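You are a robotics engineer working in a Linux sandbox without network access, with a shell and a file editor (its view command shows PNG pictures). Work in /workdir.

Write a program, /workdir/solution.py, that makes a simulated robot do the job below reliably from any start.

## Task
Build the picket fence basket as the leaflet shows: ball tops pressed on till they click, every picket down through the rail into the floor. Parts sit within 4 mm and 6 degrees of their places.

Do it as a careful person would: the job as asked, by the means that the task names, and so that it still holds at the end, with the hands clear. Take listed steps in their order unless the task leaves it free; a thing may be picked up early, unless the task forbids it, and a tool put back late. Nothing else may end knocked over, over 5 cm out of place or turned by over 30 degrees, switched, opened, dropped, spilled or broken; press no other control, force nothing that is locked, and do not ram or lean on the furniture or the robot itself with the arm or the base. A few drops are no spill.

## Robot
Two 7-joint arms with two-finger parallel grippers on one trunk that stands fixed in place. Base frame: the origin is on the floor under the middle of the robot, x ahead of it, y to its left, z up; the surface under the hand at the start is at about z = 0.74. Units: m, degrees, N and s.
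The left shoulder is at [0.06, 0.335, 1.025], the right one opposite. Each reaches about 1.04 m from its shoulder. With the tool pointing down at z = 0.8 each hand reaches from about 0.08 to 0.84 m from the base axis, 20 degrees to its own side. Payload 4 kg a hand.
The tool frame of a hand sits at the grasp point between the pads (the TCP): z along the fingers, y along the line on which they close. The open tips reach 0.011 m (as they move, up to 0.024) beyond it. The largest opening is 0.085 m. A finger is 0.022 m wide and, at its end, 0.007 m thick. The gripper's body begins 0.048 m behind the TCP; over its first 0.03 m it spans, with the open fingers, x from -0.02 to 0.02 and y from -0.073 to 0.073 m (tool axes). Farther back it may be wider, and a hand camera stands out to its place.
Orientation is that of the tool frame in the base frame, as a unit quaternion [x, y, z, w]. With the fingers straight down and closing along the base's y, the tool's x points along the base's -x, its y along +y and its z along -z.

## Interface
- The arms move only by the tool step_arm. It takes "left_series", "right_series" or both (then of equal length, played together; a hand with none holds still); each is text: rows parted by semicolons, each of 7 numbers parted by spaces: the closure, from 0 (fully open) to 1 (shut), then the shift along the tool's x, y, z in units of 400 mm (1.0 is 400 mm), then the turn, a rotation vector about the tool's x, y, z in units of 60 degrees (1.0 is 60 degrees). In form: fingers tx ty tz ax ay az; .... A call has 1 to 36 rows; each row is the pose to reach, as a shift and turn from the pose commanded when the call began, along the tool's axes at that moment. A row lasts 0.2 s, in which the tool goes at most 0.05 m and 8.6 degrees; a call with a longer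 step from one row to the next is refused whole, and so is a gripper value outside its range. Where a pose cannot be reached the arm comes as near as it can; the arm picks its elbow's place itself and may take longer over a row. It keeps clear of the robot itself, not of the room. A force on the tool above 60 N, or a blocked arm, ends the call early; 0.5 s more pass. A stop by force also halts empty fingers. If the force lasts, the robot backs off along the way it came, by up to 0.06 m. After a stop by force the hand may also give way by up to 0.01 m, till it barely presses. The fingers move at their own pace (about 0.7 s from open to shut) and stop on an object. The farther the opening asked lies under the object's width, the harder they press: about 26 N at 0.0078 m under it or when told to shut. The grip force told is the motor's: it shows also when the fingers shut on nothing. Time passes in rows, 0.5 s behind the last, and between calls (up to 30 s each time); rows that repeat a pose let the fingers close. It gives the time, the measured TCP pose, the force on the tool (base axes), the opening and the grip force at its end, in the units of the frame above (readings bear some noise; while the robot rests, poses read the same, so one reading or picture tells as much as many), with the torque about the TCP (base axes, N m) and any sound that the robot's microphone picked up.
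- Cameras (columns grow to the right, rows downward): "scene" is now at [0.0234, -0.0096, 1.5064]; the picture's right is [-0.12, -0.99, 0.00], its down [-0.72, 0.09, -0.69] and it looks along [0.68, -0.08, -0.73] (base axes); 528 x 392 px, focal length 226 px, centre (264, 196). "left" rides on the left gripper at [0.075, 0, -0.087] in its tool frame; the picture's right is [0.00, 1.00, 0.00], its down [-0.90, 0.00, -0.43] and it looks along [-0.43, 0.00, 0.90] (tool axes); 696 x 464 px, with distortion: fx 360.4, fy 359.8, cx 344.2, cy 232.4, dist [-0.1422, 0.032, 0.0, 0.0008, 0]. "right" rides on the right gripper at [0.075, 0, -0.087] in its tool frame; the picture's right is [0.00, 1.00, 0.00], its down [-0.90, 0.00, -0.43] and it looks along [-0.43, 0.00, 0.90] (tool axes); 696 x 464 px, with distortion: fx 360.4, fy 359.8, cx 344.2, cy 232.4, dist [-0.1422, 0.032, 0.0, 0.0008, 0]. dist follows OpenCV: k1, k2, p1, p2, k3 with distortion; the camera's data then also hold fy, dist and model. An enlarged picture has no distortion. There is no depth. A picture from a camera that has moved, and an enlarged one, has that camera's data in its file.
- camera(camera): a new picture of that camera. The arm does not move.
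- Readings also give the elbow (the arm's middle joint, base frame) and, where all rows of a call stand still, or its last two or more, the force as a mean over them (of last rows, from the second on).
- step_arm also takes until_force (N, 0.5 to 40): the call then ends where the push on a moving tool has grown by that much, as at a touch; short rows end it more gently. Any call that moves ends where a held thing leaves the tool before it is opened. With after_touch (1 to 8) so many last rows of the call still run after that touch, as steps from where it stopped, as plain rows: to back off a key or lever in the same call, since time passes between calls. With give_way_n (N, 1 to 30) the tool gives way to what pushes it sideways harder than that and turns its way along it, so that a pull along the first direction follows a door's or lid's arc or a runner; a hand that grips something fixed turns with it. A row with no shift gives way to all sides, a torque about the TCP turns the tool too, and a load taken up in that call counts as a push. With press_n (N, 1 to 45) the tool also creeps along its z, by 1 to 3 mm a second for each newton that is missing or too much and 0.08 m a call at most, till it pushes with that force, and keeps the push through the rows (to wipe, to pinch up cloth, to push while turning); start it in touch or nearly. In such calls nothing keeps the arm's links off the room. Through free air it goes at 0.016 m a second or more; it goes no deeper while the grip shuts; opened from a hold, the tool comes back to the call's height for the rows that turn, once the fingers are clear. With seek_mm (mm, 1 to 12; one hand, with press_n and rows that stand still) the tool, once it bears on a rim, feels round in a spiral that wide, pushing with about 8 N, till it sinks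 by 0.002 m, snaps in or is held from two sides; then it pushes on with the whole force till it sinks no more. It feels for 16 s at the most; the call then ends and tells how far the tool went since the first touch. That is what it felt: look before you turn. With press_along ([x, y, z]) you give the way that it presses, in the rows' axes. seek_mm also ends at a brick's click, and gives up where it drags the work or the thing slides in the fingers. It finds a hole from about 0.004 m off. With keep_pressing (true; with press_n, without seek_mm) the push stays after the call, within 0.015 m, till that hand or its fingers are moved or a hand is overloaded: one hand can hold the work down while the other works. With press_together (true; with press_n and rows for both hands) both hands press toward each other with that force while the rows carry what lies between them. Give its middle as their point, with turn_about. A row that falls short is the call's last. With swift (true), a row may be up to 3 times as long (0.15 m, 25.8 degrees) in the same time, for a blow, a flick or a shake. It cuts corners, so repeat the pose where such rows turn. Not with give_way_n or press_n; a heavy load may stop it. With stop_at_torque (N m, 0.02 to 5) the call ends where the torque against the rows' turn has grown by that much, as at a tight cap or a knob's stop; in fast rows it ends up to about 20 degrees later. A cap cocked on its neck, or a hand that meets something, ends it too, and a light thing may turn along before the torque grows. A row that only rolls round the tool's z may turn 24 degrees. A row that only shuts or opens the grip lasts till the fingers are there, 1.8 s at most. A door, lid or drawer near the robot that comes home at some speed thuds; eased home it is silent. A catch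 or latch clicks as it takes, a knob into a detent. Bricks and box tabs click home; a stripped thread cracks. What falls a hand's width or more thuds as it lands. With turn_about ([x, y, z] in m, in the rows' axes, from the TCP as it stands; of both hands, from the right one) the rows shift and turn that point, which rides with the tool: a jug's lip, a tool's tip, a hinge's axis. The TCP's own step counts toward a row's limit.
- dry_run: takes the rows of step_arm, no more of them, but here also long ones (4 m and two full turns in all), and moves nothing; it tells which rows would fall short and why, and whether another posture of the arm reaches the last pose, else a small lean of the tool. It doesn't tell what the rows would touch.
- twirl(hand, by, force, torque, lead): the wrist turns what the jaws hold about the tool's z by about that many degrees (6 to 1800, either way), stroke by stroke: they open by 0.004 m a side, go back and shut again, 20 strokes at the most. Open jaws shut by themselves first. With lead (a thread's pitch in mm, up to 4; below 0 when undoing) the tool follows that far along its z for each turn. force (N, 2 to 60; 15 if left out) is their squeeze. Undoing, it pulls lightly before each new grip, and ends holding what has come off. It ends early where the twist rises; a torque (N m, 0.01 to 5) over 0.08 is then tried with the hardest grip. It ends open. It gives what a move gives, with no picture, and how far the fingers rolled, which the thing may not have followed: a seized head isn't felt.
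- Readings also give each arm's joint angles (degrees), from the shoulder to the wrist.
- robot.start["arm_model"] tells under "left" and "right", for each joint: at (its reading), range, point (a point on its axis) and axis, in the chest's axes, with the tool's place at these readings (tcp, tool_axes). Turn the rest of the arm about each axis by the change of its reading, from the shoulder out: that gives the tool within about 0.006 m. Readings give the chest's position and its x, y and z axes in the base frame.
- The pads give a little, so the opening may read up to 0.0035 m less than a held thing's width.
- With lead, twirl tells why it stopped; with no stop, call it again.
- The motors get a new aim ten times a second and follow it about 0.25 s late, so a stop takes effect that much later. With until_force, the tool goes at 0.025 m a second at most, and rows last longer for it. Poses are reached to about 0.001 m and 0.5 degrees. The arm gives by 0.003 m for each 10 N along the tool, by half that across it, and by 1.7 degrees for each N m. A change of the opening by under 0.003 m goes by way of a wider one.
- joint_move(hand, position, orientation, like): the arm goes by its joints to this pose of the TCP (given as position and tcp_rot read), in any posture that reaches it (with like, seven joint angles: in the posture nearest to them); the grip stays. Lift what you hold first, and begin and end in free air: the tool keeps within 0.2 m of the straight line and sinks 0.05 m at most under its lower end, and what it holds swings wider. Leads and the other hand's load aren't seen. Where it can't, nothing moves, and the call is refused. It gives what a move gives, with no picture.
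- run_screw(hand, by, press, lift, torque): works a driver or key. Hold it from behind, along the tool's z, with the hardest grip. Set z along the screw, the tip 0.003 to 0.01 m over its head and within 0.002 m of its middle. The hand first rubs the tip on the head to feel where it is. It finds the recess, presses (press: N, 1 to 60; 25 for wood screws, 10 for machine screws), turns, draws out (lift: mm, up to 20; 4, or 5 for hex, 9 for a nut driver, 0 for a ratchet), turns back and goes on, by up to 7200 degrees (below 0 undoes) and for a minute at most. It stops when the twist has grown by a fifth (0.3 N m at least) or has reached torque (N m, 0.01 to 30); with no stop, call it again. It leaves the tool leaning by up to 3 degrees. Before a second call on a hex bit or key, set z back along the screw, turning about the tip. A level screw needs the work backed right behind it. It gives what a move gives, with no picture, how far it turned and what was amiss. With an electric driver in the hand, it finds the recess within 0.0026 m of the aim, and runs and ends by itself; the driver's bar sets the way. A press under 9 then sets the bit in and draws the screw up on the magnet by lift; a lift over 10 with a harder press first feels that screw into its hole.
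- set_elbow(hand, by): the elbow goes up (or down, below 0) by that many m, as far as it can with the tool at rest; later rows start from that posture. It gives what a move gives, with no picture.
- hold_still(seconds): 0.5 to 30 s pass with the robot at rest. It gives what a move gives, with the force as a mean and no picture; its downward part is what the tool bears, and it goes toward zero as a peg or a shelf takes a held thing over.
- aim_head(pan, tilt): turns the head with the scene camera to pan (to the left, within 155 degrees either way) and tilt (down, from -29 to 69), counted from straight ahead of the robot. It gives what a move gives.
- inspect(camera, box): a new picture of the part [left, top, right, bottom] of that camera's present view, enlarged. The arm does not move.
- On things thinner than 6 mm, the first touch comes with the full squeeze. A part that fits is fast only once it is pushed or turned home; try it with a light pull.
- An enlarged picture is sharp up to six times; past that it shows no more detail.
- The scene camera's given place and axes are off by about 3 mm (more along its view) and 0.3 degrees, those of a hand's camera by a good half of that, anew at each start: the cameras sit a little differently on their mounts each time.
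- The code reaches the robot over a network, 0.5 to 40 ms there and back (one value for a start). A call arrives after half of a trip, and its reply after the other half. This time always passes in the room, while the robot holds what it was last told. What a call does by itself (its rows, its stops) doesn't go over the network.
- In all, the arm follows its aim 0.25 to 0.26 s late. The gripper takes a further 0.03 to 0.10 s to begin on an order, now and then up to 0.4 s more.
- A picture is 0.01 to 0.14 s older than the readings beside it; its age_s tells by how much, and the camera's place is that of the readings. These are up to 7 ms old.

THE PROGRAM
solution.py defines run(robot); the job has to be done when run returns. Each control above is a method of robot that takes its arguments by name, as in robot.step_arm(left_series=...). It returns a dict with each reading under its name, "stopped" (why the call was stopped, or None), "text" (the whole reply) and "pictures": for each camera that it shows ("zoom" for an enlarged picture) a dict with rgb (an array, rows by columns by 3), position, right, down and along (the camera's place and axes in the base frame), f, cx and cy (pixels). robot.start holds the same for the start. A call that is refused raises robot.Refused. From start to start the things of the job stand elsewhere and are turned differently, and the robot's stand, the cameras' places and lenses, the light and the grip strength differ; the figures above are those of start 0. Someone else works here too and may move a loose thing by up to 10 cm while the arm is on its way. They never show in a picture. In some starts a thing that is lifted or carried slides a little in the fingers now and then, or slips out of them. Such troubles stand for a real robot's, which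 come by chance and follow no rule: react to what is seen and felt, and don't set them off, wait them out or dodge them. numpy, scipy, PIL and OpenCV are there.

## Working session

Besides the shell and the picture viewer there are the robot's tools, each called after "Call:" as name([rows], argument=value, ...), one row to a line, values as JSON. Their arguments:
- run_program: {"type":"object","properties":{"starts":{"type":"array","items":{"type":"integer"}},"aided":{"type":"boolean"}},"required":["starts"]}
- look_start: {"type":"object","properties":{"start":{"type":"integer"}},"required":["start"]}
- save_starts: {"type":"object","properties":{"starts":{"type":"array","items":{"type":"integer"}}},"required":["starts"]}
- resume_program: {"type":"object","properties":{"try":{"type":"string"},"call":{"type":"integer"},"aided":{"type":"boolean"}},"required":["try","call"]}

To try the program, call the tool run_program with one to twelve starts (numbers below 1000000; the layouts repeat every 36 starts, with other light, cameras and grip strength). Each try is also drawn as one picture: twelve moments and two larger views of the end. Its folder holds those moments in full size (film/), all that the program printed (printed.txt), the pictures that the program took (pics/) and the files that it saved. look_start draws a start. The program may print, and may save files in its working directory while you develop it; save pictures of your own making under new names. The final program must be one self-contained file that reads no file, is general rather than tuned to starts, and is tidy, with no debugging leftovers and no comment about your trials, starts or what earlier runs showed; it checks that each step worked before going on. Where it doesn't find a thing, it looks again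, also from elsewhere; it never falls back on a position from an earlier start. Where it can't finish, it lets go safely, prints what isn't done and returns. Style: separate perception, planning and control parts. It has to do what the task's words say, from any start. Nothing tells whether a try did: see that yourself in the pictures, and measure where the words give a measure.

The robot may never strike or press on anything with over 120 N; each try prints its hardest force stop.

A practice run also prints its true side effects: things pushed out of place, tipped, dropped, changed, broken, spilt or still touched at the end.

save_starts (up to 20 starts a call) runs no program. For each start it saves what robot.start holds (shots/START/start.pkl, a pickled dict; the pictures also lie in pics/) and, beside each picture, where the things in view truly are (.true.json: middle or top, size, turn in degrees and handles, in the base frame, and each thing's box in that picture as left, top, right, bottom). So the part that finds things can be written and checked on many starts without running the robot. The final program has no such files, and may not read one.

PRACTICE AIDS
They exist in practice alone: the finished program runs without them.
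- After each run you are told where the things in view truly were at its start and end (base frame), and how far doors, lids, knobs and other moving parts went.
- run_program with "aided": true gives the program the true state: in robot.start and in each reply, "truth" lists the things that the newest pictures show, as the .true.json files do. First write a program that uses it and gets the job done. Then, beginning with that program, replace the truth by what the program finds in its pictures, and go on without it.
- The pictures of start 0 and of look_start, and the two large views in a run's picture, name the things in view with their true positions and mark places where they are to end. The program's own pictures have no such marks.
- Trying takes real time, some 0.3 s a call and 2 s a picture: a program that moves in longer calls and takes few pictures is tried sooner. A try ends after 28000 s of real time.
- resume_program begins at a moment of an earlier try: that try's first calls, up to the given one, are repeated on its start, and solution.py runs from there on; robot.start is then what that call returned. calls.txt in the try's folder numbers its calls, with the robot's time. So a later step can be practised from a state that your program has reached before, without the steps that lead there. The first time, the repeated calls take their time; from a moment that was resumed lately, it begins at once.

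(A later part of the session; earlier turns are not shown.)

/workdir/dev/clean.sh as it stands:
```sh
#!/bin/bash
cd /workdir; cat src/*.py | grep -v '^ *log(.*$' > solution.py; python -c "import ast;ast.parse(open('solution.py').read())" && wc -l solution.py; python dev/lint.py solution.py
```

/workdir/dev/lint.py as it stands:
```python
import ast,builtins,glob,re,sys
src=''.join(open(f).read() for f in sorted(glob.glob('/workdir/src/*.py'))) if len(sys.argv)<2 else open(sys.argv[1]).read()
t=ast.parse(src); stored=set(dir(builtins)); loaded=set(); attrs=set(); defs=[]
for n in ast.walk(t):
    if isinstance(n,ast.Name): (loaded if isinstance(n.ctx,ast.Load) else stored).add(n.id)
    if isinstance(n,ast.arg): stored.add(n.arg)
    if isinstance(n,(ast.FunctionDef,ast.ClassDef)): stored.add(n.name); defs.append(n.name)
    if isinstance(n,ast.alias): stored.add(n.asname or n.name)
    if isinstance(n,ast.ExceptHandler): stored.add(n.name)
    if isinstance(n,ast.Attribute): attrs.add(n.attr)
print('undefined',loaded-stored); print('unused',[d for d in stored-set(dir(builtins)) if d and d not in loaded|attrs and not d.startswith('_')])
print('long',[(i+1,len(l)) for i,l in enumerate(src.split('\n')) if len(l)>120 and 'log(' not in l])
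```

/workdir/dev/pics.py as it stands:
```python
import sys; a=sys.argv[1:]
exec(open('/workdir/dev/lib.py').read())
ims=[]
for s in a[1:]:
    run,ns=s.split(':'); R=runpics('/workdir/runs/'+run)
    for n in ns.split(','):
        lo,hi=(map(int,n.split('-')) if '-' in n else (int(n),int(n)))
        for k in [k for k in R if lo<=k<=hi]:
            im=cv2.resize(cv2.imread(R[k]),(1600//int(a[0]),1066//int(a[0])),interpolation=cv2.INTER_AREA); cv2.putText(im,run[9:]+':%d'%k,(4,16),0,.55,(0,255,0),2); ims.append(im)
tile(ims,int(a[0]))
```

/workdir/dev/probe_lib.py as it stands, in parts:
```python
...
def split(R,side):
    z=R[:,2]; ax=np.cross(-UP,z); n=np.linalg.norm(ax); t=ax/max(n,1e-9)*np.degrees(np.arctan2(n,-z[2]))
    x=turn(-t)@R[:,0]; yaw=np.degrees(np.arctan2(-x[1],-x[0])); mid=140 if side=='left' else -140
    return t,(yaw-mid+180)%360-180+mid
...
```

```bash
cd /workdir && sed -n 216,260p runs/026_start87/log.txt | cut -c1-200; grep -n "PLAN\|BALL\|FELL" runs/026_start87/log.txt | head -30 | cut -c1-200; python dev/pics.py 3 026_start87:124-140
```

```text
FELL rail [ 19.3 249.7  -2.3] 0 -90.0 [0.766, 0.774]
flips [np.float64(0.911504424778761)]
EXAMINE rail [ 19.4 250.   -1.9] tilt 0.1 slant 0.00 share 0.91 paint 1.00
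PLAN rail 0.1 left -> [0. 0.] step 3 tilt 0; 0.0+0.0 lean 0 0 g [-64.   0.  -7.] way 0
  #136 360s/604s l s23 [557.5 197.6 823.5] F [0.1, 0.9, -0.2] T [0.0, -0.01, 0.03] w40.0 q [-10  47 -40  91  34  51  -7]  
  #137 363s/606s l s10 [584.1 180.  823.2] F [-0.4, -0.1, 0.1] T [0.0, -0.01, 0.02] w40.0 q [-10  56 -51  82  45  64  42]  
  #138 364s/607s l s6 [583.7 180.  794.9] F [0.6, 0.3, 0.7] T [0.01, 0.0, 0.01] w40.0 q [ -9  58 -49  83  47  61  40] {'until_force': 5} 
  #139 366s/609s l s5 [584.  180.  783.5] F [0.5, 0.0, 0.2] T [0.02, -0.01, 0.02] w40.0 q [ -9  59 -48  83  48  60  40] {'until_force': 5} 
  #140 367s/610s l s1 [584.  180.8 783.5] F [0.3, 0.3, 0.3] T [-0.02, -0.06, 0.01] w24.1 q [ -9  59 -48  83  48  60  40]  
  #141 368s/612s l s3 [583.7 181.1 813.7] F [0.4, -0.3, -1.2] T [0.0, -0.05, -0.03] w24.1 q [-10  56 -50  82  45  62  42]  
        TRUE fence rail [-0.5 -0.3  0.5] base [ 0.3  0.5 -0.5] tilt 0 yaw -90.0 model 0.3 179.9
  #142 372s/616s l s15 [564.1 -70.3 921.4] F [1.0, 0.1, -1.8] T [0.0, -0.04, 0.02] w24.1 q [ 23  59 -49  46  41  87  34]  
        TRUE fence rail [0.1 0.1 0.2] base [-0.1 -0.1 -0.2] tilt 0 yaw -90.0 model 0.3 179.9
  #143 374s/618s l s6 [564.4 -69.4 895.5] F [-0.2, 0.0, -0.2] T [0.0, -0.01, 0.01] w24.1 q [ 23  60 -48  49  41  83  33] {'until_force': 6} 
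        TRUE fence rail [0.  0.4 0.2] base [-0.4 -0.  -0.2] tilt 0 yaw -90.0 model 0.2 179.9
  #144 377s/623s l s15 [564.4 -69.3 871.6] F [-0.2, 0.7, 1.3] T [0.06, 0.1, 0.03] w24.1 q [ 22  62 -49  51  43  81  32] {'until_force': 6} stopped in row 15 (left hand): TOUCH
        TRUE fence rail [0.1 0.4 0.4] base [-0.4 -0.1 -0.4] tilt 0 yaw -90.0 model 0.3 179.9
PECK [0. 0. 0.] short 0.1
PUT rail 3 0.1 0.1 0
  #145 378s/624s l s1 [564.4 -69.3 871.6] F [0.1, 1.2, -0.4] T [0.0, 0.0, -0.01] w40.1 q [ 22  62 -49  51  43  81  32]  
  #146 379s/625s l s4 [564.  -68.4 911.3] F [-0.4, 0.4, -0.5] T [-0.03, 0.01, -0.01] w40.1 q [ 22  60 -50  48  41  85  33]  
  #147 382s/628s l s8 [ 498.6  -14.2 1026.3] F [-0.5, 0.1, 0.2] T [0.01, 0.01, 0.0] w85.1 q [  3  43 -62  70  30  77  32]  
  #148 camera {'camera': 'left'}
RAILCHECK [-0.1 -0.4  0.1 -0.3] [ 0.1 -0.4 -0.2] 0.98989898989899
PLAN ball top 1.4 left -> [ 64. -88.] step 4 tilt 0; 0.4+0.6 lean 8 8 g [ -1.6   0.  -11.9] way 0
  #149 393s/641s l s26 [404.4 130.4 838.7] F [-1.0, -0.9, 0.0] T [-0.01, 0.01, 0.03] w36.6 q [ 14  29 -26 119  31  33 -62]  
  #150 inspect {'camera': 'left', 'box': [235, 174, 451, 318]}
again ball top None
PRINT Setback: the ball top is no longer where it was.
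  #151 395s/644s l s7 [404.  131.9 868.1] F [-0.5, 0.0, 0.3] T [0.0, 0.01, 0.03] w36.6 q [ 11  25 -29 117  27  38 -58] {'until_force': 15} 
  #152 400s/647s l s19 [ 458.4  413.7 1079. ] F [-0.4, -0.2, 0.2] T [0.0, -0.01, -0.03] w36.6 q [-48  20 -52  84  16  84  37]  
  #153 inspect {'camera': 'scene', 'box': [239, 168, 327, 233]}
TRAY [-0.1 -0.   0. ] -0.03
  #154 405s/651s l s15 [377.8 178.6 948.9] F [0.3, -0.4, -0.1] T [-0.01, 0.0, 0.03] w85.0 q [-35  16 -64 119  11  44  26]  
  #155 inspect {'camera': 'left', 'box': [276, 101, 412, 192]}
spot [-94.7 200.6  -1. ] None
  #156 408s/656s l s15 [ 459.2  413.5 1079.9] F [0.7, -0.2, 0.3] T [0.02, -0.01, -0.01] w85.0 q [-49  20 -53  84  16  84  36]  
  #157 inspect {'camera': 'scene', 'box': [268, 139, 482, 298]}
  #158 inspect {'camera': 'scene', 'box': [93, 140, 305, 297]}
  #159 412s/660s l s13 [399.1 245.9 942. ] F [-0.4, 0.8, 0.4] T [0.0, -0.02, 0.0] w85.0 q [-46  19 -63 119  11  45  38]  
  #160 inspect {'camera': 'left', 'box': [278, 98, 414, 189]}
ballfit 90 share 1.00 {117: 0.99, 149: 0.97, 82: 0.97, 180: 0.26, 0: 0.06}
  #161 415s/665s l s5 [398.7 305.1 941.6] F [-0.7, 0.0, -0.3] T [0.0, 0.03, -0.02] w85.0 q [-59  20 -66 119  12  46  47]  
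  #162 inspect {'camera': 'left', 'box': [323, 29, 459, 120]}
ballfit 180 share 0.99 {117: 0.97, 149: 0.89, 82: 0.96, 180: 0.46, 0: 0.11}
66:PLAN ball top 24.4 PUSH right [  -0.4 -190.     0. ] with pink picket lean 16 in [ 0.  0. -0.]
122:FELL ball top [-94.6 200.4  -5.3] 0 121.0 [0.752, 0.782]
129:PLAN post 1.2 left -> [ 64. -88.] step 2 tilt 0; 0.1+0.1 lean 8 8 g [-0.  -1.6 61.4] way 0
147:PLAN post 0.0 left -> [64. 88.] step 2 tilt 0; 0.0+0.0 lean 0 0 g [ 0.  0. 60.] way 0
164:PLAN post 0.0 left -> [-64. -88.] step 2 tilt 0; 0.0+0.0 lean 0 0 g [ 0.  0. 60.] way 0
181:PLAN post 0.0 left -> [-64.  88.] step 2 tilt 0; 0.0+0.0 lean 0 0 g [ 0.  0. 60.] way 0
198:PLAN rail 0.1 left -> [0. 0.] step 3 tilt 0; 0.0+0.0 lean 0 0 g [-64.   0.  -7.] way 0
216:FELL rail [ 19.3 249.7  -2.3] 0 -90.0 [0.766, 0.774]
219:PLAN rail 0.1 left -> [0. 0.] step 3 tilt 0; 0.0+0.0 lean 0 0 g [-64.   0.  -7.] way 0
240:PLAN ball top 1.4 left -> [ 64. -88.] step 4 tilt 0; 0.4+0.6 lean 8 8 g [ -1.6   0.  -11.9] way 0
269:FELL ball top [-77.8 264.5  -5.3] 0 117.0 [0.752, 0.782]
273:PLAN ball top 1.8 right -> [ 64. -88.] step 4 tilt 0; 0.4+0.4 lean 8 8 g [  1.6   0.  -11.9] way 0
291:PLAN ball top 1.3 left -> [64. 88.] step 4 tilt 0; 0.0+0.3 lean 0 0 g [  0.   0. -12.] way 0
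310:PLAN ball top 2.5 right -> [-64. -88.] step 4 tilt 0; 1.2+0.3 lean 0 0 g [  0.   0. -12.] way 0
327:PLAN ball top 5.3 right -> [-64.  88.] step 4 tilt 0; 2.5+2.8 lean 0 0 g [ 0.  0. -5.] way 0
344:PLAN white picket 1.7 right -> [21. 88.] step 5 tilt 0; 0.0+1.2 lean 0 0 g [  0.    0.  110.5] way 0
368:PLAN white picket 1.7 right -> [-21.  88.] step 5 tilt 0; 0.0+1.2 lean 0 0 g [  0.    0.  110.5] way 0
391:PLAN white picket 1.3 right -> [64.  0.] step 5 tilt 0; 0.0+1.2 lean 0 0 g [  0.    0.  110.5] way 0
415:PLAN white picket 2.1 right -> [ 21. -88.] step 5 tilt 0; 0.3+1.2 lean 0 0 g [  0.    0.  110.5] way 0
439:PLAN white picket 2.3 right -> [-21. -88.] step 5 tilt 0; 0.5+1.2 lean 0 0 g [  0.    0.  110.5] way 0
462:PLAN pink picket 1.2 right -> [64. 43.] step 6 tilt 0; 0.0+1.2 lean 0 0 g [  0.    0.  110.5] way 0
486:PLAN pink picket 1.2 right -> [ 64. -43.] step 6 tilt 0; 0.0+1.2 lean 0 0 g [  0.    0.  110.5] way 0
509:PLAN pink picket 1.5 right -> [-64.  43.] step 6 tilt 0; 0.0+1.2 lean 0 0 g [  0.    0.  110.5] way 0
532:PLAN pink picket 1.5 right -> [-64. -43.] step 6 tilt 0; 0.0+1.2 lean 0 0 g [  0.    0.  110.5] way 0
555:PLAN red heart picket 0.3 right -> [-64.   0.] step 6 tilt 0; 0.0+0.0 lean 0 0 g [  0.   0. 130.] way 0
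```

View /workdir/dev/a.png

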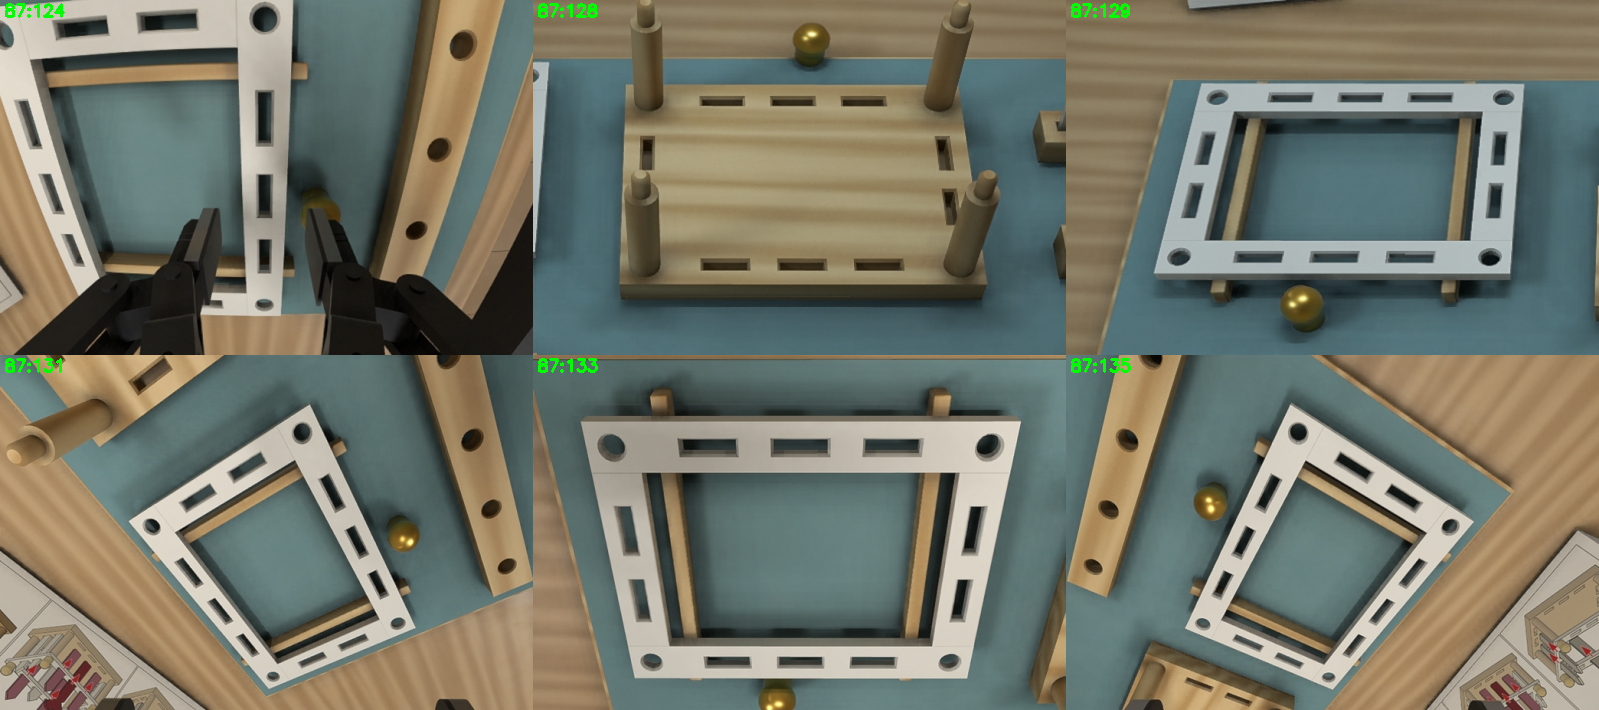

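```bash
cd /workdir && dev/clean.sh && awk 'length>120' solution.py | wc -l && grep -n "log(\|mm(\|describe\|dump(" solution.py; cp -r src /tmp/src_026
```

```text
2760 solution.py
undefined set()
unused ['run']
long []
0
227:        self.log = np.log(self.rgb + 8)
681:# The ranges of log(red / green) and log(green / blue) that each paint shows, from full light to shade.
```

Call:
run_program(starts=[88,89,90,91,92,93,94,95,96,97,98,99])

```text
start 88: the program ran to its end; ended at 698 s after 300 calls; force stops 0; side effects: none; picture: runs/027_start88/film.png
truly, at the start (base frame, m): fence rail middle [0.52, 0.28, 0.77], turned -90.0 degrees; fence post middle [0.36, 0.361, 0.813], turned -90.0 degrees; fence post middle [0.36, 0.307, 0.813], turned -90.0 degrees; fence post middle [0.36, 0.253, 0.813], turned -90.0 degrees; fence post middle [0.36, 0.199, 0.813], turned -90.0 degrees; fence picket middle [0.452, -0.195, 0.822], turned -90.0 degrees; heart picket middle [0.541, -0.195, 0.836], turned -90.0 degrees; fence picket middle [0.362, -0.14, 0.822], turned -90.0 degrees; fence picket middle [0.452, -0.14, 0.822], turned -90.0 degrees; fence picket middle [0.542, -0.14, 0.822], turned -90.0 degrees; fence picket middle [0.542, -0.305, 0.822], turned -90.0 degrees; fence picket middle [0.362, -0.25, 0.822], turned -90.0 degrees; fence picket middle [0.452, -0.25, 0.822], turned -90.0 degrees; fence picket middle [0.542, -0.25, 0.822], turned -90.0 degrees; fence picket middle [0.362, -0.195, 0.822], turned -90.0 degrees; ball top middle [0.41, 0.324, 0.767], turned -52.0 degrees
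truly, at the end (base frame, m): fence rail middle [0.5, 0.031, 0.858], turned -90.0 degrees; fence post middle [0.564, 0.118, 0.815], turned -105.0 degrees; fence post middle [0.436, -0.058, 0.815], turned -128.0 degrees; fence post middle [0.436, 0.118, 0.815], turned -105.0 degrees; fence post middle [0.564, -0.058, 0.815], turned -90.0 degrees; fence picket middle [0.436, 0.074, 0.826], turned -90.0 degrees; heart picket middle [0.436, 0.031, 0.84], turned -90.0 degrees; fence picket middle [0.564, 0.073, 0.826], turned -90.0 degrees; fence picket middle [0.564, -0.012, 0.826], turned -90.0 degrees; fence picket middle [0.478, -0.057, 0.826], turned 180.0 degrees; fence picket middle [0.436, -0.012, 0.826], turned -90.0 degrees; fence picket middle [0.564, 0.03, 0.826], turned -90.0 degrees; fence picket middle [0.479, 0.119, 0.826], turned 0.0 degrees; fence picket middle [0.521, -0.057, 0.826], turned 0.0 degrees; fence picket middle [0.521, 0.119, 0.826], turned 180.0 degrees; ball top middle [0.564, -0.058, 0.877], turned -70.0 degrees

start 89: the program ran to its end; ended at 854 s after 357 calls; force stops 0; side effects: none; picture: runs/027_start89/film.png
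truly, at the start (base frame, m): fence rail middle [0.52, 0.28, 0.77], turned -90.0 degrees; fence post middle [0.36, 0.361, 0.813], turned -90.0 degrees; fence post middle [0.36, 0.307, 0.813], turned -90.0 degrees; fence post middle [0.36, 0.253, 0.813], turned -90.0 degrees; fence post middle [0.36, 0.199, 0.813], turned -90.0 degrees; fence picket middle [0.452, -0.195, 0.822], turned -90.0 degrees; heart picket middle [0.541, -0.195, 0.836], turned -90.0 degrees; fence picket middle [0.362, -0.14, 0.822], turned -90.0 degrees; fence picket middle [0.452, -0.14, 0.822], turned -90.0 degrees; fence picket middle [0.542, -0.14, 0.822], turned -90.0 degrees; fence picket middle [0.542, -0.305, 0.822], turned -90.0 degrees; fence picket middle [0.362, -0.25, 0.822], turned -90.0 degrees; fence picket middle [0.452, -0.25, 0.822], turned -90.0 degrees; fence picket middle [0.542, -0.25, 0.822], turned -90.0 degrees; fence picket middle [0.362, -0.195, 0.822], turned -90.0 degrees; ball top middle [0.323, 0.443, 0.755], turned -14.0 degrees
truly, at the end (base frame, m): fence rail middle [0.501, 0.03, 0.858], turned -90.0 degrees; fence post middle [0.565, 0.119, 0.815], turned -104.0 degrees; fence post middle [0.437, -0.058, 0.815], turned -120.0 degrees; fence post middle [0.436, 0.118, 0.815], turned -105.0 degrees; fence post middle [0.565, -0.058, 0.815], turned -90.0 degrees; fence picket middle [0.437, 0.073, 0.826], turned -90.0 degrees; heart picket middle [0.436, 0.031, 0.84], turned -90.0 degrees; fence picket middle [0.565, 0.073, 0.826], turned -90.0 degrees; fence picket middle [0.565, -0.013, 0.826], turned -90.0 degrees; fence picket middle [0.48, -0.058, 0.826], turned -180.0 degrees; fence picket middle [0.437, -0.013, 0.826], turned -90.0 degrees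; fence picket middle [0.565, 0.031, 0.826], turned -90.0 degrees; fence picket middle [0.48, 0.119, 0.826], turned 0.0 degrees; fence picket middle [0.522, -0.057, 0.826], turned 0.0 degrees; fence picket middle [0.521, 0.119, 0.826], turned -180.0 degrees; ball top middle [0.565, 0.119, 0.877], turned -44.0 degrees
Setback: the white picket slipped out of the fingers.

start 90: the program ran to its end; ended at 657 s after 287 calls; force stops 0; side effects: none; picture: runs/027_start90/film.png
truly, at the start (base frame, m): fence rail middle [0.47, 0.28, 0.77], turned -90.0 degrees; fence post middle [0.31, 0.361, 0.813], turned -90.0 degrees; fence post middle [0.31, 0.307, 0.813], turned -90.0 degrees; fence post middle [0.31, 0.253, 0.813], turned -90.0 degrees; fence post middle [0.31, 0.199, 0.813], turned -90.0 degrees; fence picket middle [0.402, -0.195, 0.822], turned -90.0 degrees; heart picket middle [0.491, -0.195, 0.836], turned -90.0 degrees; fence picket middle [0.312, -0.14, 0.822], turned -90.0 degrees; fence picket middle [0.402, -0.14, 0.822], turned -90.0 degrees; fence picket middle [0.492, -0.14, 0.822], turned -90.0 degrees; fence picket middle [0.492, -0.305, 0.822], turned -90.0 degrees; fence picket middle [0.312, -0.25, 0.822], turned -90.0 degrees; fence picket middle [0.402, -0.25, 0.822], turned -90.0 degrees; fence picket middle [0.492, -0.25, 0.822], turned -90.0 degrees; fence picket middle [0.312, -0.195, 0.822], turned -90.0 degrees; ball top middle [0.226, -0.084, 0.755], turned -133.0 degrees
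truly, at the end (base frame, m): fence rail middle [0.45, 0.03, 0.858], turned -90.0 degrees; fence post middle [0.386, 0.118, 0.815], turned -120.0 degrees; fence post middle [0.386, -0.058, 0.815], turned -120.0 degrees; fence post middle [0.514, 0.118, 0.815], turned -75.0 degrees; fence post middle [0.514, -0.058, 0.815], turned -90.0 degrees; fence picket middle [0.514, -0.013, 0.826], turned -90.0 degrees; heart picket middle [0.386, 0.03, 0.84], turned -90.0 degrees; fence picket middle [0.386, 0.073, 0.826], turned -90.0 degrees; fence picket middle [0.514, 0.073, 0.826], turned -90.0 degrees; fence picket middle [0.429, -0.058, 0.826], turned -180.0 degrees; fence picket middle [0.386, -0.012, 0.826], turned -90.0 degrees; fence picket middle [0.429, 0.118, 0.826], turned -180.0 degrees; fence picket middle [0.514, 0.031, 0.826], turned -90.0 degrees; fence picket middle [0.472, -0.058, 0.826], turned 0.0 degrees; fence picket middle [0.471, 0.118, 0.826], turned -180.0 degrees; ball top middle [0.514, 0.118, 0.877], turned -89.0 degrees

start 91: the program ran to its end; ended at 721 s after 308 calls; force stops 0; side effects: none; picture: runs/027_start91/film.png
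truly, at the start (base frame, m): fence rail middle [0.47, 0.23, 0.77], turned -90.0 degrees; fence post middle [0.31, 0.311, 0.813], turned -90.0 degrees; fence post middle [0.31, 0.257, 0.813], turned -90.0 degrees; fence post middle [0.31, 0.203, 0.813], turned -90.0 degrees; fence post middle [0.31, 0.149, 0.813], turned -90.0 degrees; fence picket middle [0.402, -0.245, 0.822], turned -90.0 degrees; heart picket middle [0.491, -0.245, 0.836], turned -90.0 degrees; fence picket middle [0.312, -0.19, 0.822], turned -90.0 degrees; fence picket middle [0.402, -0.19, 0.822], turned -90.0 degrees; fence picket middle [0.492, -0.19, 0.822], turned -90.0 degrees; fence picket middle [0.492, -0.355, 0.822], turned -90.0 degrees; fence picket middle [0.312, -0.3, 0.822], turned -90.0 degrees; fence picket middle [0.402, -0.3, 0.822], turned -90.0 degrees; fence picket middle [0.492, -0.3, 0.822], turned -90.0 degrees; fence picket middle [0.312, -0.245, 0.822], turned -90.0 degrees; ball top middle [0.36, 0.158, 0.767], turned -179.0 degrees
truly, at the end (base frame, m): fence rail middle [0.45, -0.02, 0.858], turned -90.0 degrees; fence post middle [0.386, 0.068, 0.815], turned -120.0 degrees; fence post middle [0.386, -0.108, 0.815], turned -105.0 degrees; fence post middle [0.514, 0.068, 0.815], turned -75.0 degrees; fence post middle [0.514, -0.108, 0.815], turned -90.0 degrees; fence picket middle [0.387, 0.024, 0.826], turned -90.0 degrees; heart picket middle [0.386, -0.02, 0.84], turned -90.0 degrees; fence picket middle [0.515, 0.023, 0.826], turned -90.0 degrees; fence picket middle [0.515, -0.063, 0.826], turned -90.0 degrees; fence picket middle [0.43, -0.108, 0.826], turned 180.0 degrees; fence picket middle [0.386, -0.063, 0.826], turned -90.0 degrees; fence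 picket middle [0.43, 0.068, 0.826], turned 0.0 degrees; fence picket middle [0.471, 0.068, 0.826], turned 0.0 degrees; fence picket middle [0.472, -0.108, 0.826], turned 0.0 degrees; fence picket middle [0.515, -0.02, 0.826], turned -90.0 degrees; ball top middle [0.514, -0.108, 0.877], turned -179.0 degrees
Setback: the fingers missed the ball top.

start 92: the program ran to its end; ended at 959 s after 411 calls; force stops 0; side effects: none; picture: runs/027_start92/film.png
truly, at the start (base frame, m): fence rail middle [0.57, 0.38, 0.77], turned -90.0 degrees; fence post middle [0.41, 0.461, 0.813], turned -90.0 degrees; fence post middle [0.41, 0.407, 0.813], turned -90.0 degrees; fence post middle [0.41, 0.353, 0.813], turned -90.0 degrees; fence post middle [0.41, 0.299, 0.813], turned -90.0 degrees; fence picket middle [0.502, -0.095, 0.822], turned -90.0 degrees; heart picket middle [0.591, -0.095, 0.836], turned -90.0 degrees; fence picket middle [0.412, -0.04, 0.822], turned -90.0 degrees; fence picket middle [0.502, -0.04, 0.822], turned -90.0 degrees; fence picket middle [0.592, -0.04, 0.822], turned -90.0 degrees; fence picket middle [0.592, -0.205, 0.822], turned -90.0 degrees; fence picket middle [0.412, -0.15, 0.822], turned -90.0 degrees; fence picket middle [0.502, -0.15, 0.822], turned -90.0 degrees; fence picket middle [0.592, -0.15, 0.822], turned -90.0 degrees; fence picket middle [0.412, -0.095, 0.822], turned -90.0 degrees; ball top middle [0.375, -0.004, 0.767], turned 86.0 degrees
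truly, at the end (base frame, m): fence rail middle [0.551, 0.13, 0.858], turned -90.0 degrees; fence post middle [0.487, 0.218, 0.815], turned -120.0 degrees; fence post middle [0.614, 0.042, 0.815], turned -121.0 degrees; fence post middle [0.486, 0.042, 0.815], turned -120.0 degrees; fence post middle [0.614, 0.218, 0.815], turned -90.0 degrees; fence picket middle [0.486, 0.173, 0.826], turned -90.0 degrees; heart picket middle [0.486, 0.13, 0.84], turned -90.0 degrees; fence picket middle [0.614, 0.087, 0.826], turned -90.0 degrees; fence picket middle [0.614, 0.173, 0.826], turned -90.0 degrees; fence picket middle [0.529, 0.042, 0.826], turned -180.0 degrees; fence picket middle [0.487, 0.087, 0.826], turned -90.0 degrees; fence picket middle [0.53, 0.218, 0.826], turned 0.0 degrees; fence picket middle [0.571, 0.218, 0.826], turned 0.0 degrees; fence picket middle [0.571, 0.042, 0.826], turned 180.0 degrees; fence picket middle [0.614, 0.13, 0.826], turned -90.0 degrees; ball top middle [0.487, 0.218, 0.877], turned 75.0 degrees
Setback: the pink picket slipped out of the fingers.
Setback: the fingers missed the ball top.
Setback: the pink picket slid in the fingers.

start 93: the program ran to its end; ended at 737 s after 315 calls; force stops 0; side effects: none; picture: runs/027_start93/film.png
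truly, at the start (base frame, m): fence rail middle [0.52, 0.28, 0.77], turned -90.0 degrees; fence post middle [0.36, 0.361, 0.813], turned -90.0 degrees; fence post middle [0.36, 0.307, 0.813], turned -90.0 degrees; fence post middle [0.36, 0.253, 0.813], turned -90.0 degrees; fence post middle [0.36, 0.199, 0.813], turned -90.0 degrees; fence picket middle [0.452, -0.195, 0.822], turned -90.0 degrees; heart picket middle [0.541, -0.195, 0.836], turned -90.0 degrees; fence picket middle [0.362, -0.14, 0.822], turned -90.0 degrees; fence picket middle [0.452, -0.14, 0.822], turned -90.0 degrees; fence picket middle [0.542, -0.14, 0.822], turned -90.0 degrees; fence picket middle [0.542, -0.305, 0.822], turned -90.0 degrees; fence picket middle [0.362, -0.25, 0.822], turned -90.0 degrees; fence picket middle [0.452, -0.25, 0.822], turned -90.0 degrees; fence picket middle [0.542, -0.25, 0.822], turned -90.0 degrees; fence picket middle [0.362, -0.195, 0.822], turned -90.0 degrees; ball top middle [0.598, -0.111, 0.767], turned 71.0 degrees
truly, at the end (base frame, m): fence rail middle [0.5, 0.03, 0.858], turned -90.0 degrees; fence post middle [0.564, 0.118, 0.815], turned -107.0 degrees; fence post middle [0.436, -0.057, 0.815], turned -122.0 degrees; fence post middle [0.436, 0.118, 0.815], turned -105.0 degrees; fence post middle [0.564, -0.058, 0.815], turned -90.0 degrees; fence picket middle [0.436, 0.073, 0.826], turned -90.0 degrees; heart picket middle [0.436, 0.03, 0.84], turned -90.0 degrees; fence picket middle [0.564, 0.073, 0.826], turned -90.0 degrees; fence picket middle [0.564, -0.013, 0.826], turned -90.0 degrees; fence picket middle [0.479, -0.058, 0.826], turned 180.0 degrees; fence picket middle [0.436, -0.013, 0.826], turned -90.0 degrees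; fence picket middle [0.564, 0.03, 0.826], turned -90.0 degrees; fence picket middle [0.479, 0.118, 0.826], turned 0.0 degrees; fence picket middle [0.521, -0.058, 0.826], turned 0.0 degrees; fence picket middle [0.521, 0.118, 0.826], turned 180.0 degrees; ball top middle [0.436, -0.057, 0.877], turned 67.0 degrees

start 94: the program ran to its end; ended at 846 s after 360 calls; force stops 0; side effects: none; picture: runs/027_start94/film.png
truly, at the start (base frame, m): fence rail middle [0.47, 0.33, 0.77], turned -90.0 degrees; fence post middle [0.31, 0.411, 0.813], turned -90.0 degrees; fence post middle [0.31, 0.357, 0.813], turned -90.0 degrees; fence post middle [0.31, 0.303, 0.813], turned -90.0 degrees; fence post middle [0.31, 0.249, 0.813], turned -90.0 degrees; fence picket middle [0.402, -0.145, 0.822], turned -90.0 degrees; heart picket middle [0.491, -0.145, 0.836], turned -90.0 degrees; fence picket middle [0.312, -0.09, 0.822], turned -90.0 degrees; fence picket middle [0.402, -0.09, 0.822], turned -90.0 degrees; fence picket middle [0.492, -0.09, 0.822], turned -90.0 degrees; fence picket middle [0.492, -0.255, 0.822], turned -90.0 degrees; fence picket middle [0.312, -0.2, 0.822], turned -90.0 degrees; fence picket middle [0.402, -0.2, 0.822], turned -90.0 degrees; fence picket middle [0.492, -0.2, 0.822], turned -90.0 degrees; fence picket middle [0.312, -0.145, 0.822], turned -90.0 degrees; ball top middle [0.231, -0.046, 0.755], turned 56.0 degrees
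truly, at the end (base frame, m): fence rail middle [0.45, 0.08, 0.858], turned -90.0 degrees; fence post middle [0.514, 0.168, 0.815], turned -120.0 degrees; fence post middle [0.386, 0.169, 0.815], turned -120.0 degrees; fence post middle [0.386, -0.008, 0.815], turned -105.0 degrees; fence post middle [0.514, -0.008, 0.815], turned -90.0 degrees; fence picket middle [0.387, 0.124, 0.826], turned -90.0 degrees; heart picket middle [0.386, 0.08, 0.84], turned -90.0 degrees; fence picket middle [0.514, 0.123, 0.826], turned -90.0 degrees; fence picket middle [0.515, 0.038, 0.826], turned -90.0 degrees; fence picket middle [0.471, -0.008, 0.826], turned 180.0 degrees; fence picket middle [0.386, 0.037, 0.826], turned -90.0 degrees; fence picket middle [0.514, 0.08, 0.826], turned -90.0 degrees; fence picket middle [0.43, 0.168, 0.826], turned 0.0 degrees; fence picket middle [0.429, -0.007, 0.826], turned 0.0 degrees; fence picket middle [0.471, 0.168, 0.826], turned -180.0 degrees; ball top middle [0.386, 0.169, 0.877], turned 26.0 degrees
Setback: the white picket slipped out of the fingers.

start 95: the program ran to its end; ended at 819 s after 344 calls; force stops 0; side effects: none; picture: runs/027_start95/film.png
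truly, at the start (base frame, m): fence rail middle [0.47, 0.33, 0.77], turned -90.0 degrees; fence post middle [0.31, 0.411, 0.813], turned -90.0 degrees; fence post middle [0.31, 0.357, 0.813], turned -90.0 degrees; fence post middle [0.31, 0.303, 0.813], turned -90.0 degrees; fence post middle [0.31, 0.249, 0.813], turned -90.0 degrees; fence picket middle [0.402, -0.145, 0.822], turned -90.0 degrees; heart picket middle [0.491, -0.145, 0.836], turned -90.0 degrees; fence picket middle [0.312, -0.09, 0.822], turned -90.0 degrees; fence picket middle [0.402, -0.09, 0.822], turned -90.0 degrees; fence picket middle [0.492, -0.09, 0.822], turned -90.0 degrees; fence picket middle [0.492, -0.255, 0.822], turned -90.0 degrees; fence picket middle [0.312, -0.2, 0.822], turned -90.0 degrees; fence picket middle [0.402, -0.2, 0.822], turned -90.0 degrees; fence picket middle [0.492, -0.2, 0.822], turned -90.0 degrees; fence picket middle [0.312, -0.145, 0.822], turned -90.0 degrees; ball top middle [0.284, 0.196, 0.767], turned 139.0 degrees
truly, at the end (base frame, m): fence rail middle [0.449, 0.08, 0.858], turned -90.0 degrees; fence post middle [0.513, 0.168, 0.815], turned -119.0 degrees; fence post middle [0.385, 0.168, 0.815], turned -120.0 degrees; fence post middle [0.386, -0.008, 0.815], turned -104.0 degrees; fence post middle [0.514, -0.008, 0.815], turned -90.0 degrees; fence picket middle [0.385, 0.123, 0.826], turned -90.0 degrees; heart picket middle [0.386, 0.081, 0.84], turned -90.0 degrees; fence picket middle [0.513, 0.124, 0.826], turned -90.0 degrees; fence picket middle [0.513, 0.037, 0.826], turned -90.0 degrees; fence picket middle [0.47, -0.008, 0.826], turned -180.0 degrees; fence picket middle [0.385, 0.037, 0.826], turned -90.0 degrees; fence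 picket middle [0.514, 0.08, 0.826], turned -90.0 degrees; fence picket middle [0.429, 0.168, 0.826], turned 0.0 degrees; fence picket middle [0.428, -0.007, 0.826], turned 0.0 degrees; fence picket middle [0.47, 0.169, 0.826], turned -180.0 degrees; ball top middle [0.514, -0.008, 0.877], turned 170.0 degrees
Setback: the pink picket slid in the fingers.
Setback: the white picket slid in the fingers.

start 96: the program ran to its end; ended at 772 s after 332 calls; force stops 0; side effects: none; picture: runs/027_start96/film.png
truly, at the start (base frame, m): fence rail middle [0.47, 0.23, 0.77], turned -90.0 degrees; fence post middle [0.31, 0.311, 0.813], turned -90.0 degrees; fence post middle [0.31, 0.257, 0.813], turned -90.0 degrees; fence post middle [0.31, 0.203, 0.813], turned -90.0 degrees; fence post middle [0.31, 0.149, 0.813], turned -90.0 degrees; fence picket middle [0.402, -0.245, 0.822], turned -90.0 degrees; heart picket middle [0.491, -0.245, 0.836], turned -90.0 degrees; fence picket middle [0.312, -0.19, 0.822], turned -90.0 degrees; fence picket middle [0.402, -0.19, 0.822], turned -90.0 degrees; fence picket middle [0.492, -0.19, 0.822], turned -90.0 degrees; fence picket middle [0.492, -0.355, 0.822], turned -90.0 degrees; fence picket middle [0.312, -0.3, 0.822], turned -90.0 degrees; fence picket middle [0.402, -0.3, 0.822], turned -90.0 degrees; fence picket middle [0.492, -0.3, 0.822], turned -90.0 degrees; fence picket middle [0.312, -0.245, 0.822], turned -90.0 degrees; ball top middle [0.432, -0.243, 0.767], turned 44.0 degrees
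truly, at the end (base frame, m): fence rail middle [0.45, -0.02, 0.858], turned -90.0 degrees; fence post middle [0.386, 0.068, 0.815], turned -119.0 degrees; fence post middle [0.386, -0.108, 0.815], turned -105.0 degrees; fence post middle [0.514, 0.068, 0.815], turned -75.0 degrees; fence post middle [0.514, -0.108, 0.815], turned -91.0 degrees; fence picket middle [0.386, 0.023, 0.826], turned -90.0 degrees; heart picket middle [0.386, -0.019, 0.84], turned -90.0 degrees; fence picket middle [0.514, 0.023, 0.826], turned -90.0 degrees; fence picket middle [0.514, -0.062, 0.826], turned -90.0 degrees; fence picket middle [0.429, -0.108, 0.826], turned -180.0 degrees; fence picket middle [0.386, -0.063, 0.826], turned -90.0 degrees; fence picket middle [0.428, 0.068, 0.826], turned 0.0 degrees; fence picket middle [0.471, 0.068, 0.826], turned 0.0 degrees; fence picket middle [0.471, -0.107, 0.826], turned 0.0 degrees; fence picket middle [0.514, -0.019, 0.826], turned -90.0 degrees; ball top middle [0.386, -0.108, 0.877], turned 94.0 degrees

start 97: the program ran to its end; ended at 639 s after 282 calls; force stops 0; side effects: none; picture: runs/027_start97/film.png
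truly, at the start (base frame, m): fence rail middle [0.52, 0.28, 0.77], turned -90.0 degrees; fence post middle [0.36, 0.361, 0.813], turned -90.0 degrees; fence post middle [0.36, 0.307, 0.813], turned -90.0 degrees; fence post middle [0.36, 0.253, 0.813], turned -90.0 degrees; fence post middle [0.36, 0.199, 0.813], turned -90.0 degrees; fence picket middle [0.452, -0.195, 0.822], turned -90.0 degrees; heart picket middle [0.541, -0.195, 0.836], turned -90.0 degrees; fence picket middle [0.362, -0.14, 0.822], turned -90.0 degrees; fence picket middle [0.452, -0.14, 0.822], turned -90.0 degrees; fence picket middle [0.542, -0.14, 0.822], turned -90.0 degrees; fence picket middle [0.542, -0.305, 0.822], turned -90.0 degrees; fence picket middle [0.362, -0.25, 0.822], turned -90.0 degrees; fence picket middle [0.452, -0.25, 0.822], turned -90.0 degrees; fence picket middle [0.542, -0.25, 0.822], turned -90.0 degrees; fence picket middle [0.362, -0.195, 0.822], turned -90.0 degrees; ball top middle [0.326, 0.058, 0.767], turned 167.0 degrees
truly, at the end (base frame, m): fence rail middle [0.501, 0.031, 0.858], turned -90.0 degrees; fence post middle [0.564, 0.118, 0.815], turned -105.0 degrees; fence post middle [0.436, -0.058, 0.815], turned -120.0 degrees; fence post middle [0.436, 0.118, 0.815], turned -105.0 degrees; fence post middle [0.564, -0.058, 0.815], turned -90.0 degrees; fence picket middle [0.437, 0.074, 0.826], turned -90.0 degrees; heart picket middle [0.436, 0.03, 0.84], turned -90.0 degrees; fence picket middle [0.565, 0.073, 0.826], turned -90.0 degrees; fence picket middle [0.565, -0.013, 0.826], turned -90.0 degrees; fence picket middle [0.48, -0.058, 0.826], turned 180.0 degrees; fence picket middle [0.437, -0.013, 0.826], turned -90.0 degrees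; fence picket middle [0.565, 0.031, 0.826], turned -90.0 degrees; fence picket middle [0.48, 0.118, 0.826], turned 0.0 degrees; fence picket middle [0.521, -0.057, 0.826], turned 0.0 degrees; fence picket middle [0.522, 0.118, 0.826], turned 180.0 degrees; ball top middle [0.564, -0.058, 0.877], turned -163.0 degrees

start 98: the program ran to its end; ended at 763 s after 325 calls; force stops 0; side effects: none; picture: runs/027_start98/film.png
truly, at the start (base frame, m): fence rail middle [0.57, 0.18, 0.77], turned -90.0 degrees; fence post middle [0.41, 0.261, 0.813], turned -90.0 degrees; fence post middle [0.41, 0.207, 0.813], turned -90.0 degrees; fence post middle [0.41, 0.153, 0.813], turned -90.0 degrees; fence post middle [0.41, 0.099, 0.813], turned -90.0 degrees; fence picket middle [0.502, -0.295, 0.822], turned -90.0 degrees; heart picket middle [0.591, -0.295, 0.836], turned -90.0 degrees; fence picket middle [0.412, -0.24, 0.822], turned -90.0 degrees; fence picket middle [0.502, -0.24, 0.822], turned -90.0 degrees; fence picket middle [0.592, -0.24, 0.822], turned -90.0 degrees; fence picket middle [0.592, -0.405, 0.822], turned -90.0 degrees; fence picket middle [0.412, -0.35, 0.822], turned -90.0 degrees; fence picket middle [0.502, -0.35, 0.822], turned -90.0 degrees; fence picket middle [0.592, -0.35, 0.822], turned -90.0 degrees; fence picket middle [0.412, -0.295, 0.822], turned -90.0 degrees; ball top middle [0.354, 0.062, 0.767], turned 121.0 degrees
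truly, at the end (base frame, m): fence rail middle [0.55, -0.07, 0.858], turned -90.0 degrees; fence post middle [0.486, 0.018, 0.815], turned -108.0 degrees; fence post middle [0.614, 0.018, 0.815], turned -90.0 degrees; fence post middle [0.486, -0.158, 0.815], turned -105.0 degrees; fence post middle [0.614, -0.158, 0.815], turned -75.0 degrees; fence picket middle [0.486, -0.028, 0.826], turned -90.0 degrees; heart picket middle [0.485, -0.07, 0.84], turned -90.0 degrees; fence picket middle [0.614, -0.027, 0.826], turned -90.0 degrees; fence picket middle [0.614, -0.114, 0.826], turned -90.0 degrees; fence picket middle [0.529, -0.158, 0.826], turned 0.0 degrees; fence picket middle [0.486, -0.113, 0.826], turned -90.0 degrees; fence picket middle [0.529, 0.018, 0.826], turned 0.0 degrees; fence picket middle [0.571, 0.018, 0.826], turned 0.0 degrees; fence picket middle [0.571, -0.158, 0.826], turned 0.0 degrees; fence picket middle [0.614, -0.07, 0.826], turned -90.0 degrees; ball top middle [0.614, 0.018, 0.877], turned 170.0 degrees

start 99: the program ran to its end; ended at 737 s after 314 calls; force stops 0; side effects: none; picture: runs/027_start99/film.png
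truly, at the start (base frame, m): fence rail middle [0.47, 0.38, 0.77], turned -90.0 degrees; fence post middle [0.31, 0.461, 0.813], turned -90.0 degrees; fence post middle [0.31, 0.407, 0.813], turned -90.0 degrees; fence post middle [0.31, 0.353, 0.813], turned -90.0 degrees; fence post middle [0.31, 0.299, 0.813], turned -90.0 degrees; fence picket middle [0.402, -0.095, 0.822], turned -90.0 degrees; heart picket middle [0.491, -0.095, 0.836], turned -90.0 degrees; fence picket middle [0.312, -0.04, 0.822], turned -90.0 degrees; fence picket middle [0.402, -0.04, 0.822], turned -90.0 degrees; fence picket middle [0.492, -0.04, 0.822], turned -90.0 degrees; fence picket middle [0.492, -0.205, 0.822], turned -90.0 degrees; fence picket middle [0.312, -0.15, 0.822], turned -90.0 degrees; fence picket middle [0.402, -0.15, 0.822], turned -90.0 degrees; fence picket middle [0.492, -0.15, 0.822], turned -90.0 degrees; fence picket middle [0.312, -0.095, 0.822], turned -90.0 degrees; ball top middle [0.565, 0.007, 0.767], turned 116.0 degrees
truly, at the end (base frame, m): fence rail middle [0.451, 0.13, 0.858], turned -90.0 degrees; fence post middle [0.515, 0.042, 0.815], turned -150.0 degrees; fence post middle [0.515, 0.219, 0.815], turned -118.0 degrees; fence post middle [0.387, 0.219, 0.815], turned -105.0 degrees; fence post middle [0.387, 0.043, 0.815], turned -105.0 degrees; fence picket middle [0.515, 0.087, 0.826], turned -90.0 degrees; heart picket middle [0.386, 0.131, 0.84], turned -90.0 degrees; fence picket middle [0.515, 0.173, 0.826], turned -90.0 degrees; fence picket middle [0.387, 0.174, 0.826], turned -90.0 degrees; fence picket middle [0.472, 0.042, 0.826], turned -180.0 degrees; fence picket middle [0.386, 0.087, 0.826], turned -90.0 degrees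; fence picket middle [0.43, 0.219, 0.826], turned 0.0 degrees; fence picket middle [0.472, 0.218, 0.826], turned 0.0 degrees; fence picket middle [0.43, 0.042, 0.826], turned 180.0 degrees; fence picket middle [0.515, 0.13, 0.826], turned -90.0 degrees; ball top middle [0.515, 0.219, 0.877], turned 132.0 degrees
```

```bash
cd /workdir && cp solution.py /tmp/sol_027.py && ls runs/027_start88 runs/027_start88/film && ls runs/027_start88/pics | tail -6 && tail -5 runs/027_start88/calls.txt | cut -c1-200 && cat runs/027_*/printed.txt && grep -n "def review" -A32 src/65_scout.py
```

```text
runs/027_start88:
calls.txt
film
film.png
pics
printed.txt
solution.py

runs/027_start88/film:
00_0s.png
01_20s.png
02_52s.png
03_78s.png
04_109s.png
05_155s.png
06_216s.png
07_275s.png
08_352s.png
09_437s.png
10_573s.png
11_698s.png
316_right.json
316_right.png
329_right.json
329_right.png
344_zoom.json
344_zoom.png
296 690.3 s step_arm
297 692.0 s step_arm
298 693.0 s step_arm
299 698.1 s step_arm
300 698.1 s inspect
Setback: the white picket slipped out of the fingers.
Setback: the fingers missed the ball top.
Setback: the pink picket slipped out of the fingers.
Setback: the fingers missed the ball top.
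Setback: the pink picket slid in the fingers.
Setback: the white picket slipped out of the fingers.
Setback: the pink picket slid in the fingers.
Setback: the white picket slid in the fingers.
249:    def review(self):
250-        """Looks the basket over, and doubts each fitted part that doesn't show in its place."""
251-        view = self.basket_view((0, 0.14))
252-        for part in [part for part in self.bench.parts if part.fitted and part.shape is not POST]:
253-            if not shows_part(self.screened(view, part), part.shape, part.pose, part.paint):
254-                log("REVIEW doubts", part)
255-                part.doubt()
256-        self.refresh()
257-
258-    def check_hold(self, hand):
259-        """Shows a held stick to the head, and records how it now sits in the fingers."""
260-        bench, part = self.bench, hand.part
261-        shown = bench.kit @ shift(-0.095, 0.2 * hand.arm.sign, 0.08)
262-        tool = easiest(hand.arm, hand.aim, [(shown @ turn(angle * EZ) @ inverse(hand.hold), 0) for angle in (0, 180)])
263-        if tool is not None:
264-            self.mover.travel(hand, tool)
265-        believed = hand.pose @ hand.hold
266-        view = self.screened(self.head.zoom(carry(believed, part.shape.middle), 0.11), part)
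267-        clues = Clues(view, known_outline(bench.relief(part), view.eye), part.paint)
268-        pose, share = measure_held(clues, part.shape, hand.pose, hand.hold)
269-        log("HOLD", part, mm(origin(inverse(believed) @ pose)), turn_of(inverse(believed) @ pose), share)
270-        if share > 0.5 and not is_near(pose, believed, 0.003, 2):
271-            hand.hold = inverse(hand.pose) @ pose
272-            hand.grasp = replace(hand.grasp, tool=inverse(hand.hold))
273-
274-    def confirm(self, hand, part):
275-        """Looks at a part from the hand that is about to take it. Gives how far it is off its known place."""
276-        if part.failed_grasps or part.shape not in (BALL, RAIL):
277-            return 0 * EZ
278-        if part.shape is BALL:
279-            if hiding_cost(self.bench.relief(part), part, hand.pose) > 2.5:
280-                return 0 * EZ
281-            view = self.screened(hand.camera.zoom(origin(part.pose), 0.035), part)
```

```bash
cd /workdir && cat > dev/ends.py <<'E'
import sys,glob,cv2,numpy as np
ds=sorted(glob.glob('/workdir/runs/%s_start*'%sys.argv[1]),key=lambda d:int(d.split('start')[1]))
ims=[]
for d in ds:
    f=sorted(glob.glob(d+'/pics/*_zoom.png'),key=lambda f:int(f.split('/')[-1].split('_')[0]))[-1]
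    im=cv2.resize(cv2.imread(f),(480,356),interpolation=cv2.INTER_AREA)
    cv2.putText(im,d.split('start')[1],(4,22),0,.8,(0,255,0),2); ims.append(im)
while len(ims)%4: ims.append(0*ims[0])
cv2.imwrite('/workdir/dev/ends_%s.png'%sys.argv[1],np.vstack([np.hstack(ims[i:i+4]) for i in range(0,len(ims),4)]))
E
python dev/ends.py 027
```

```text
(no output)
```

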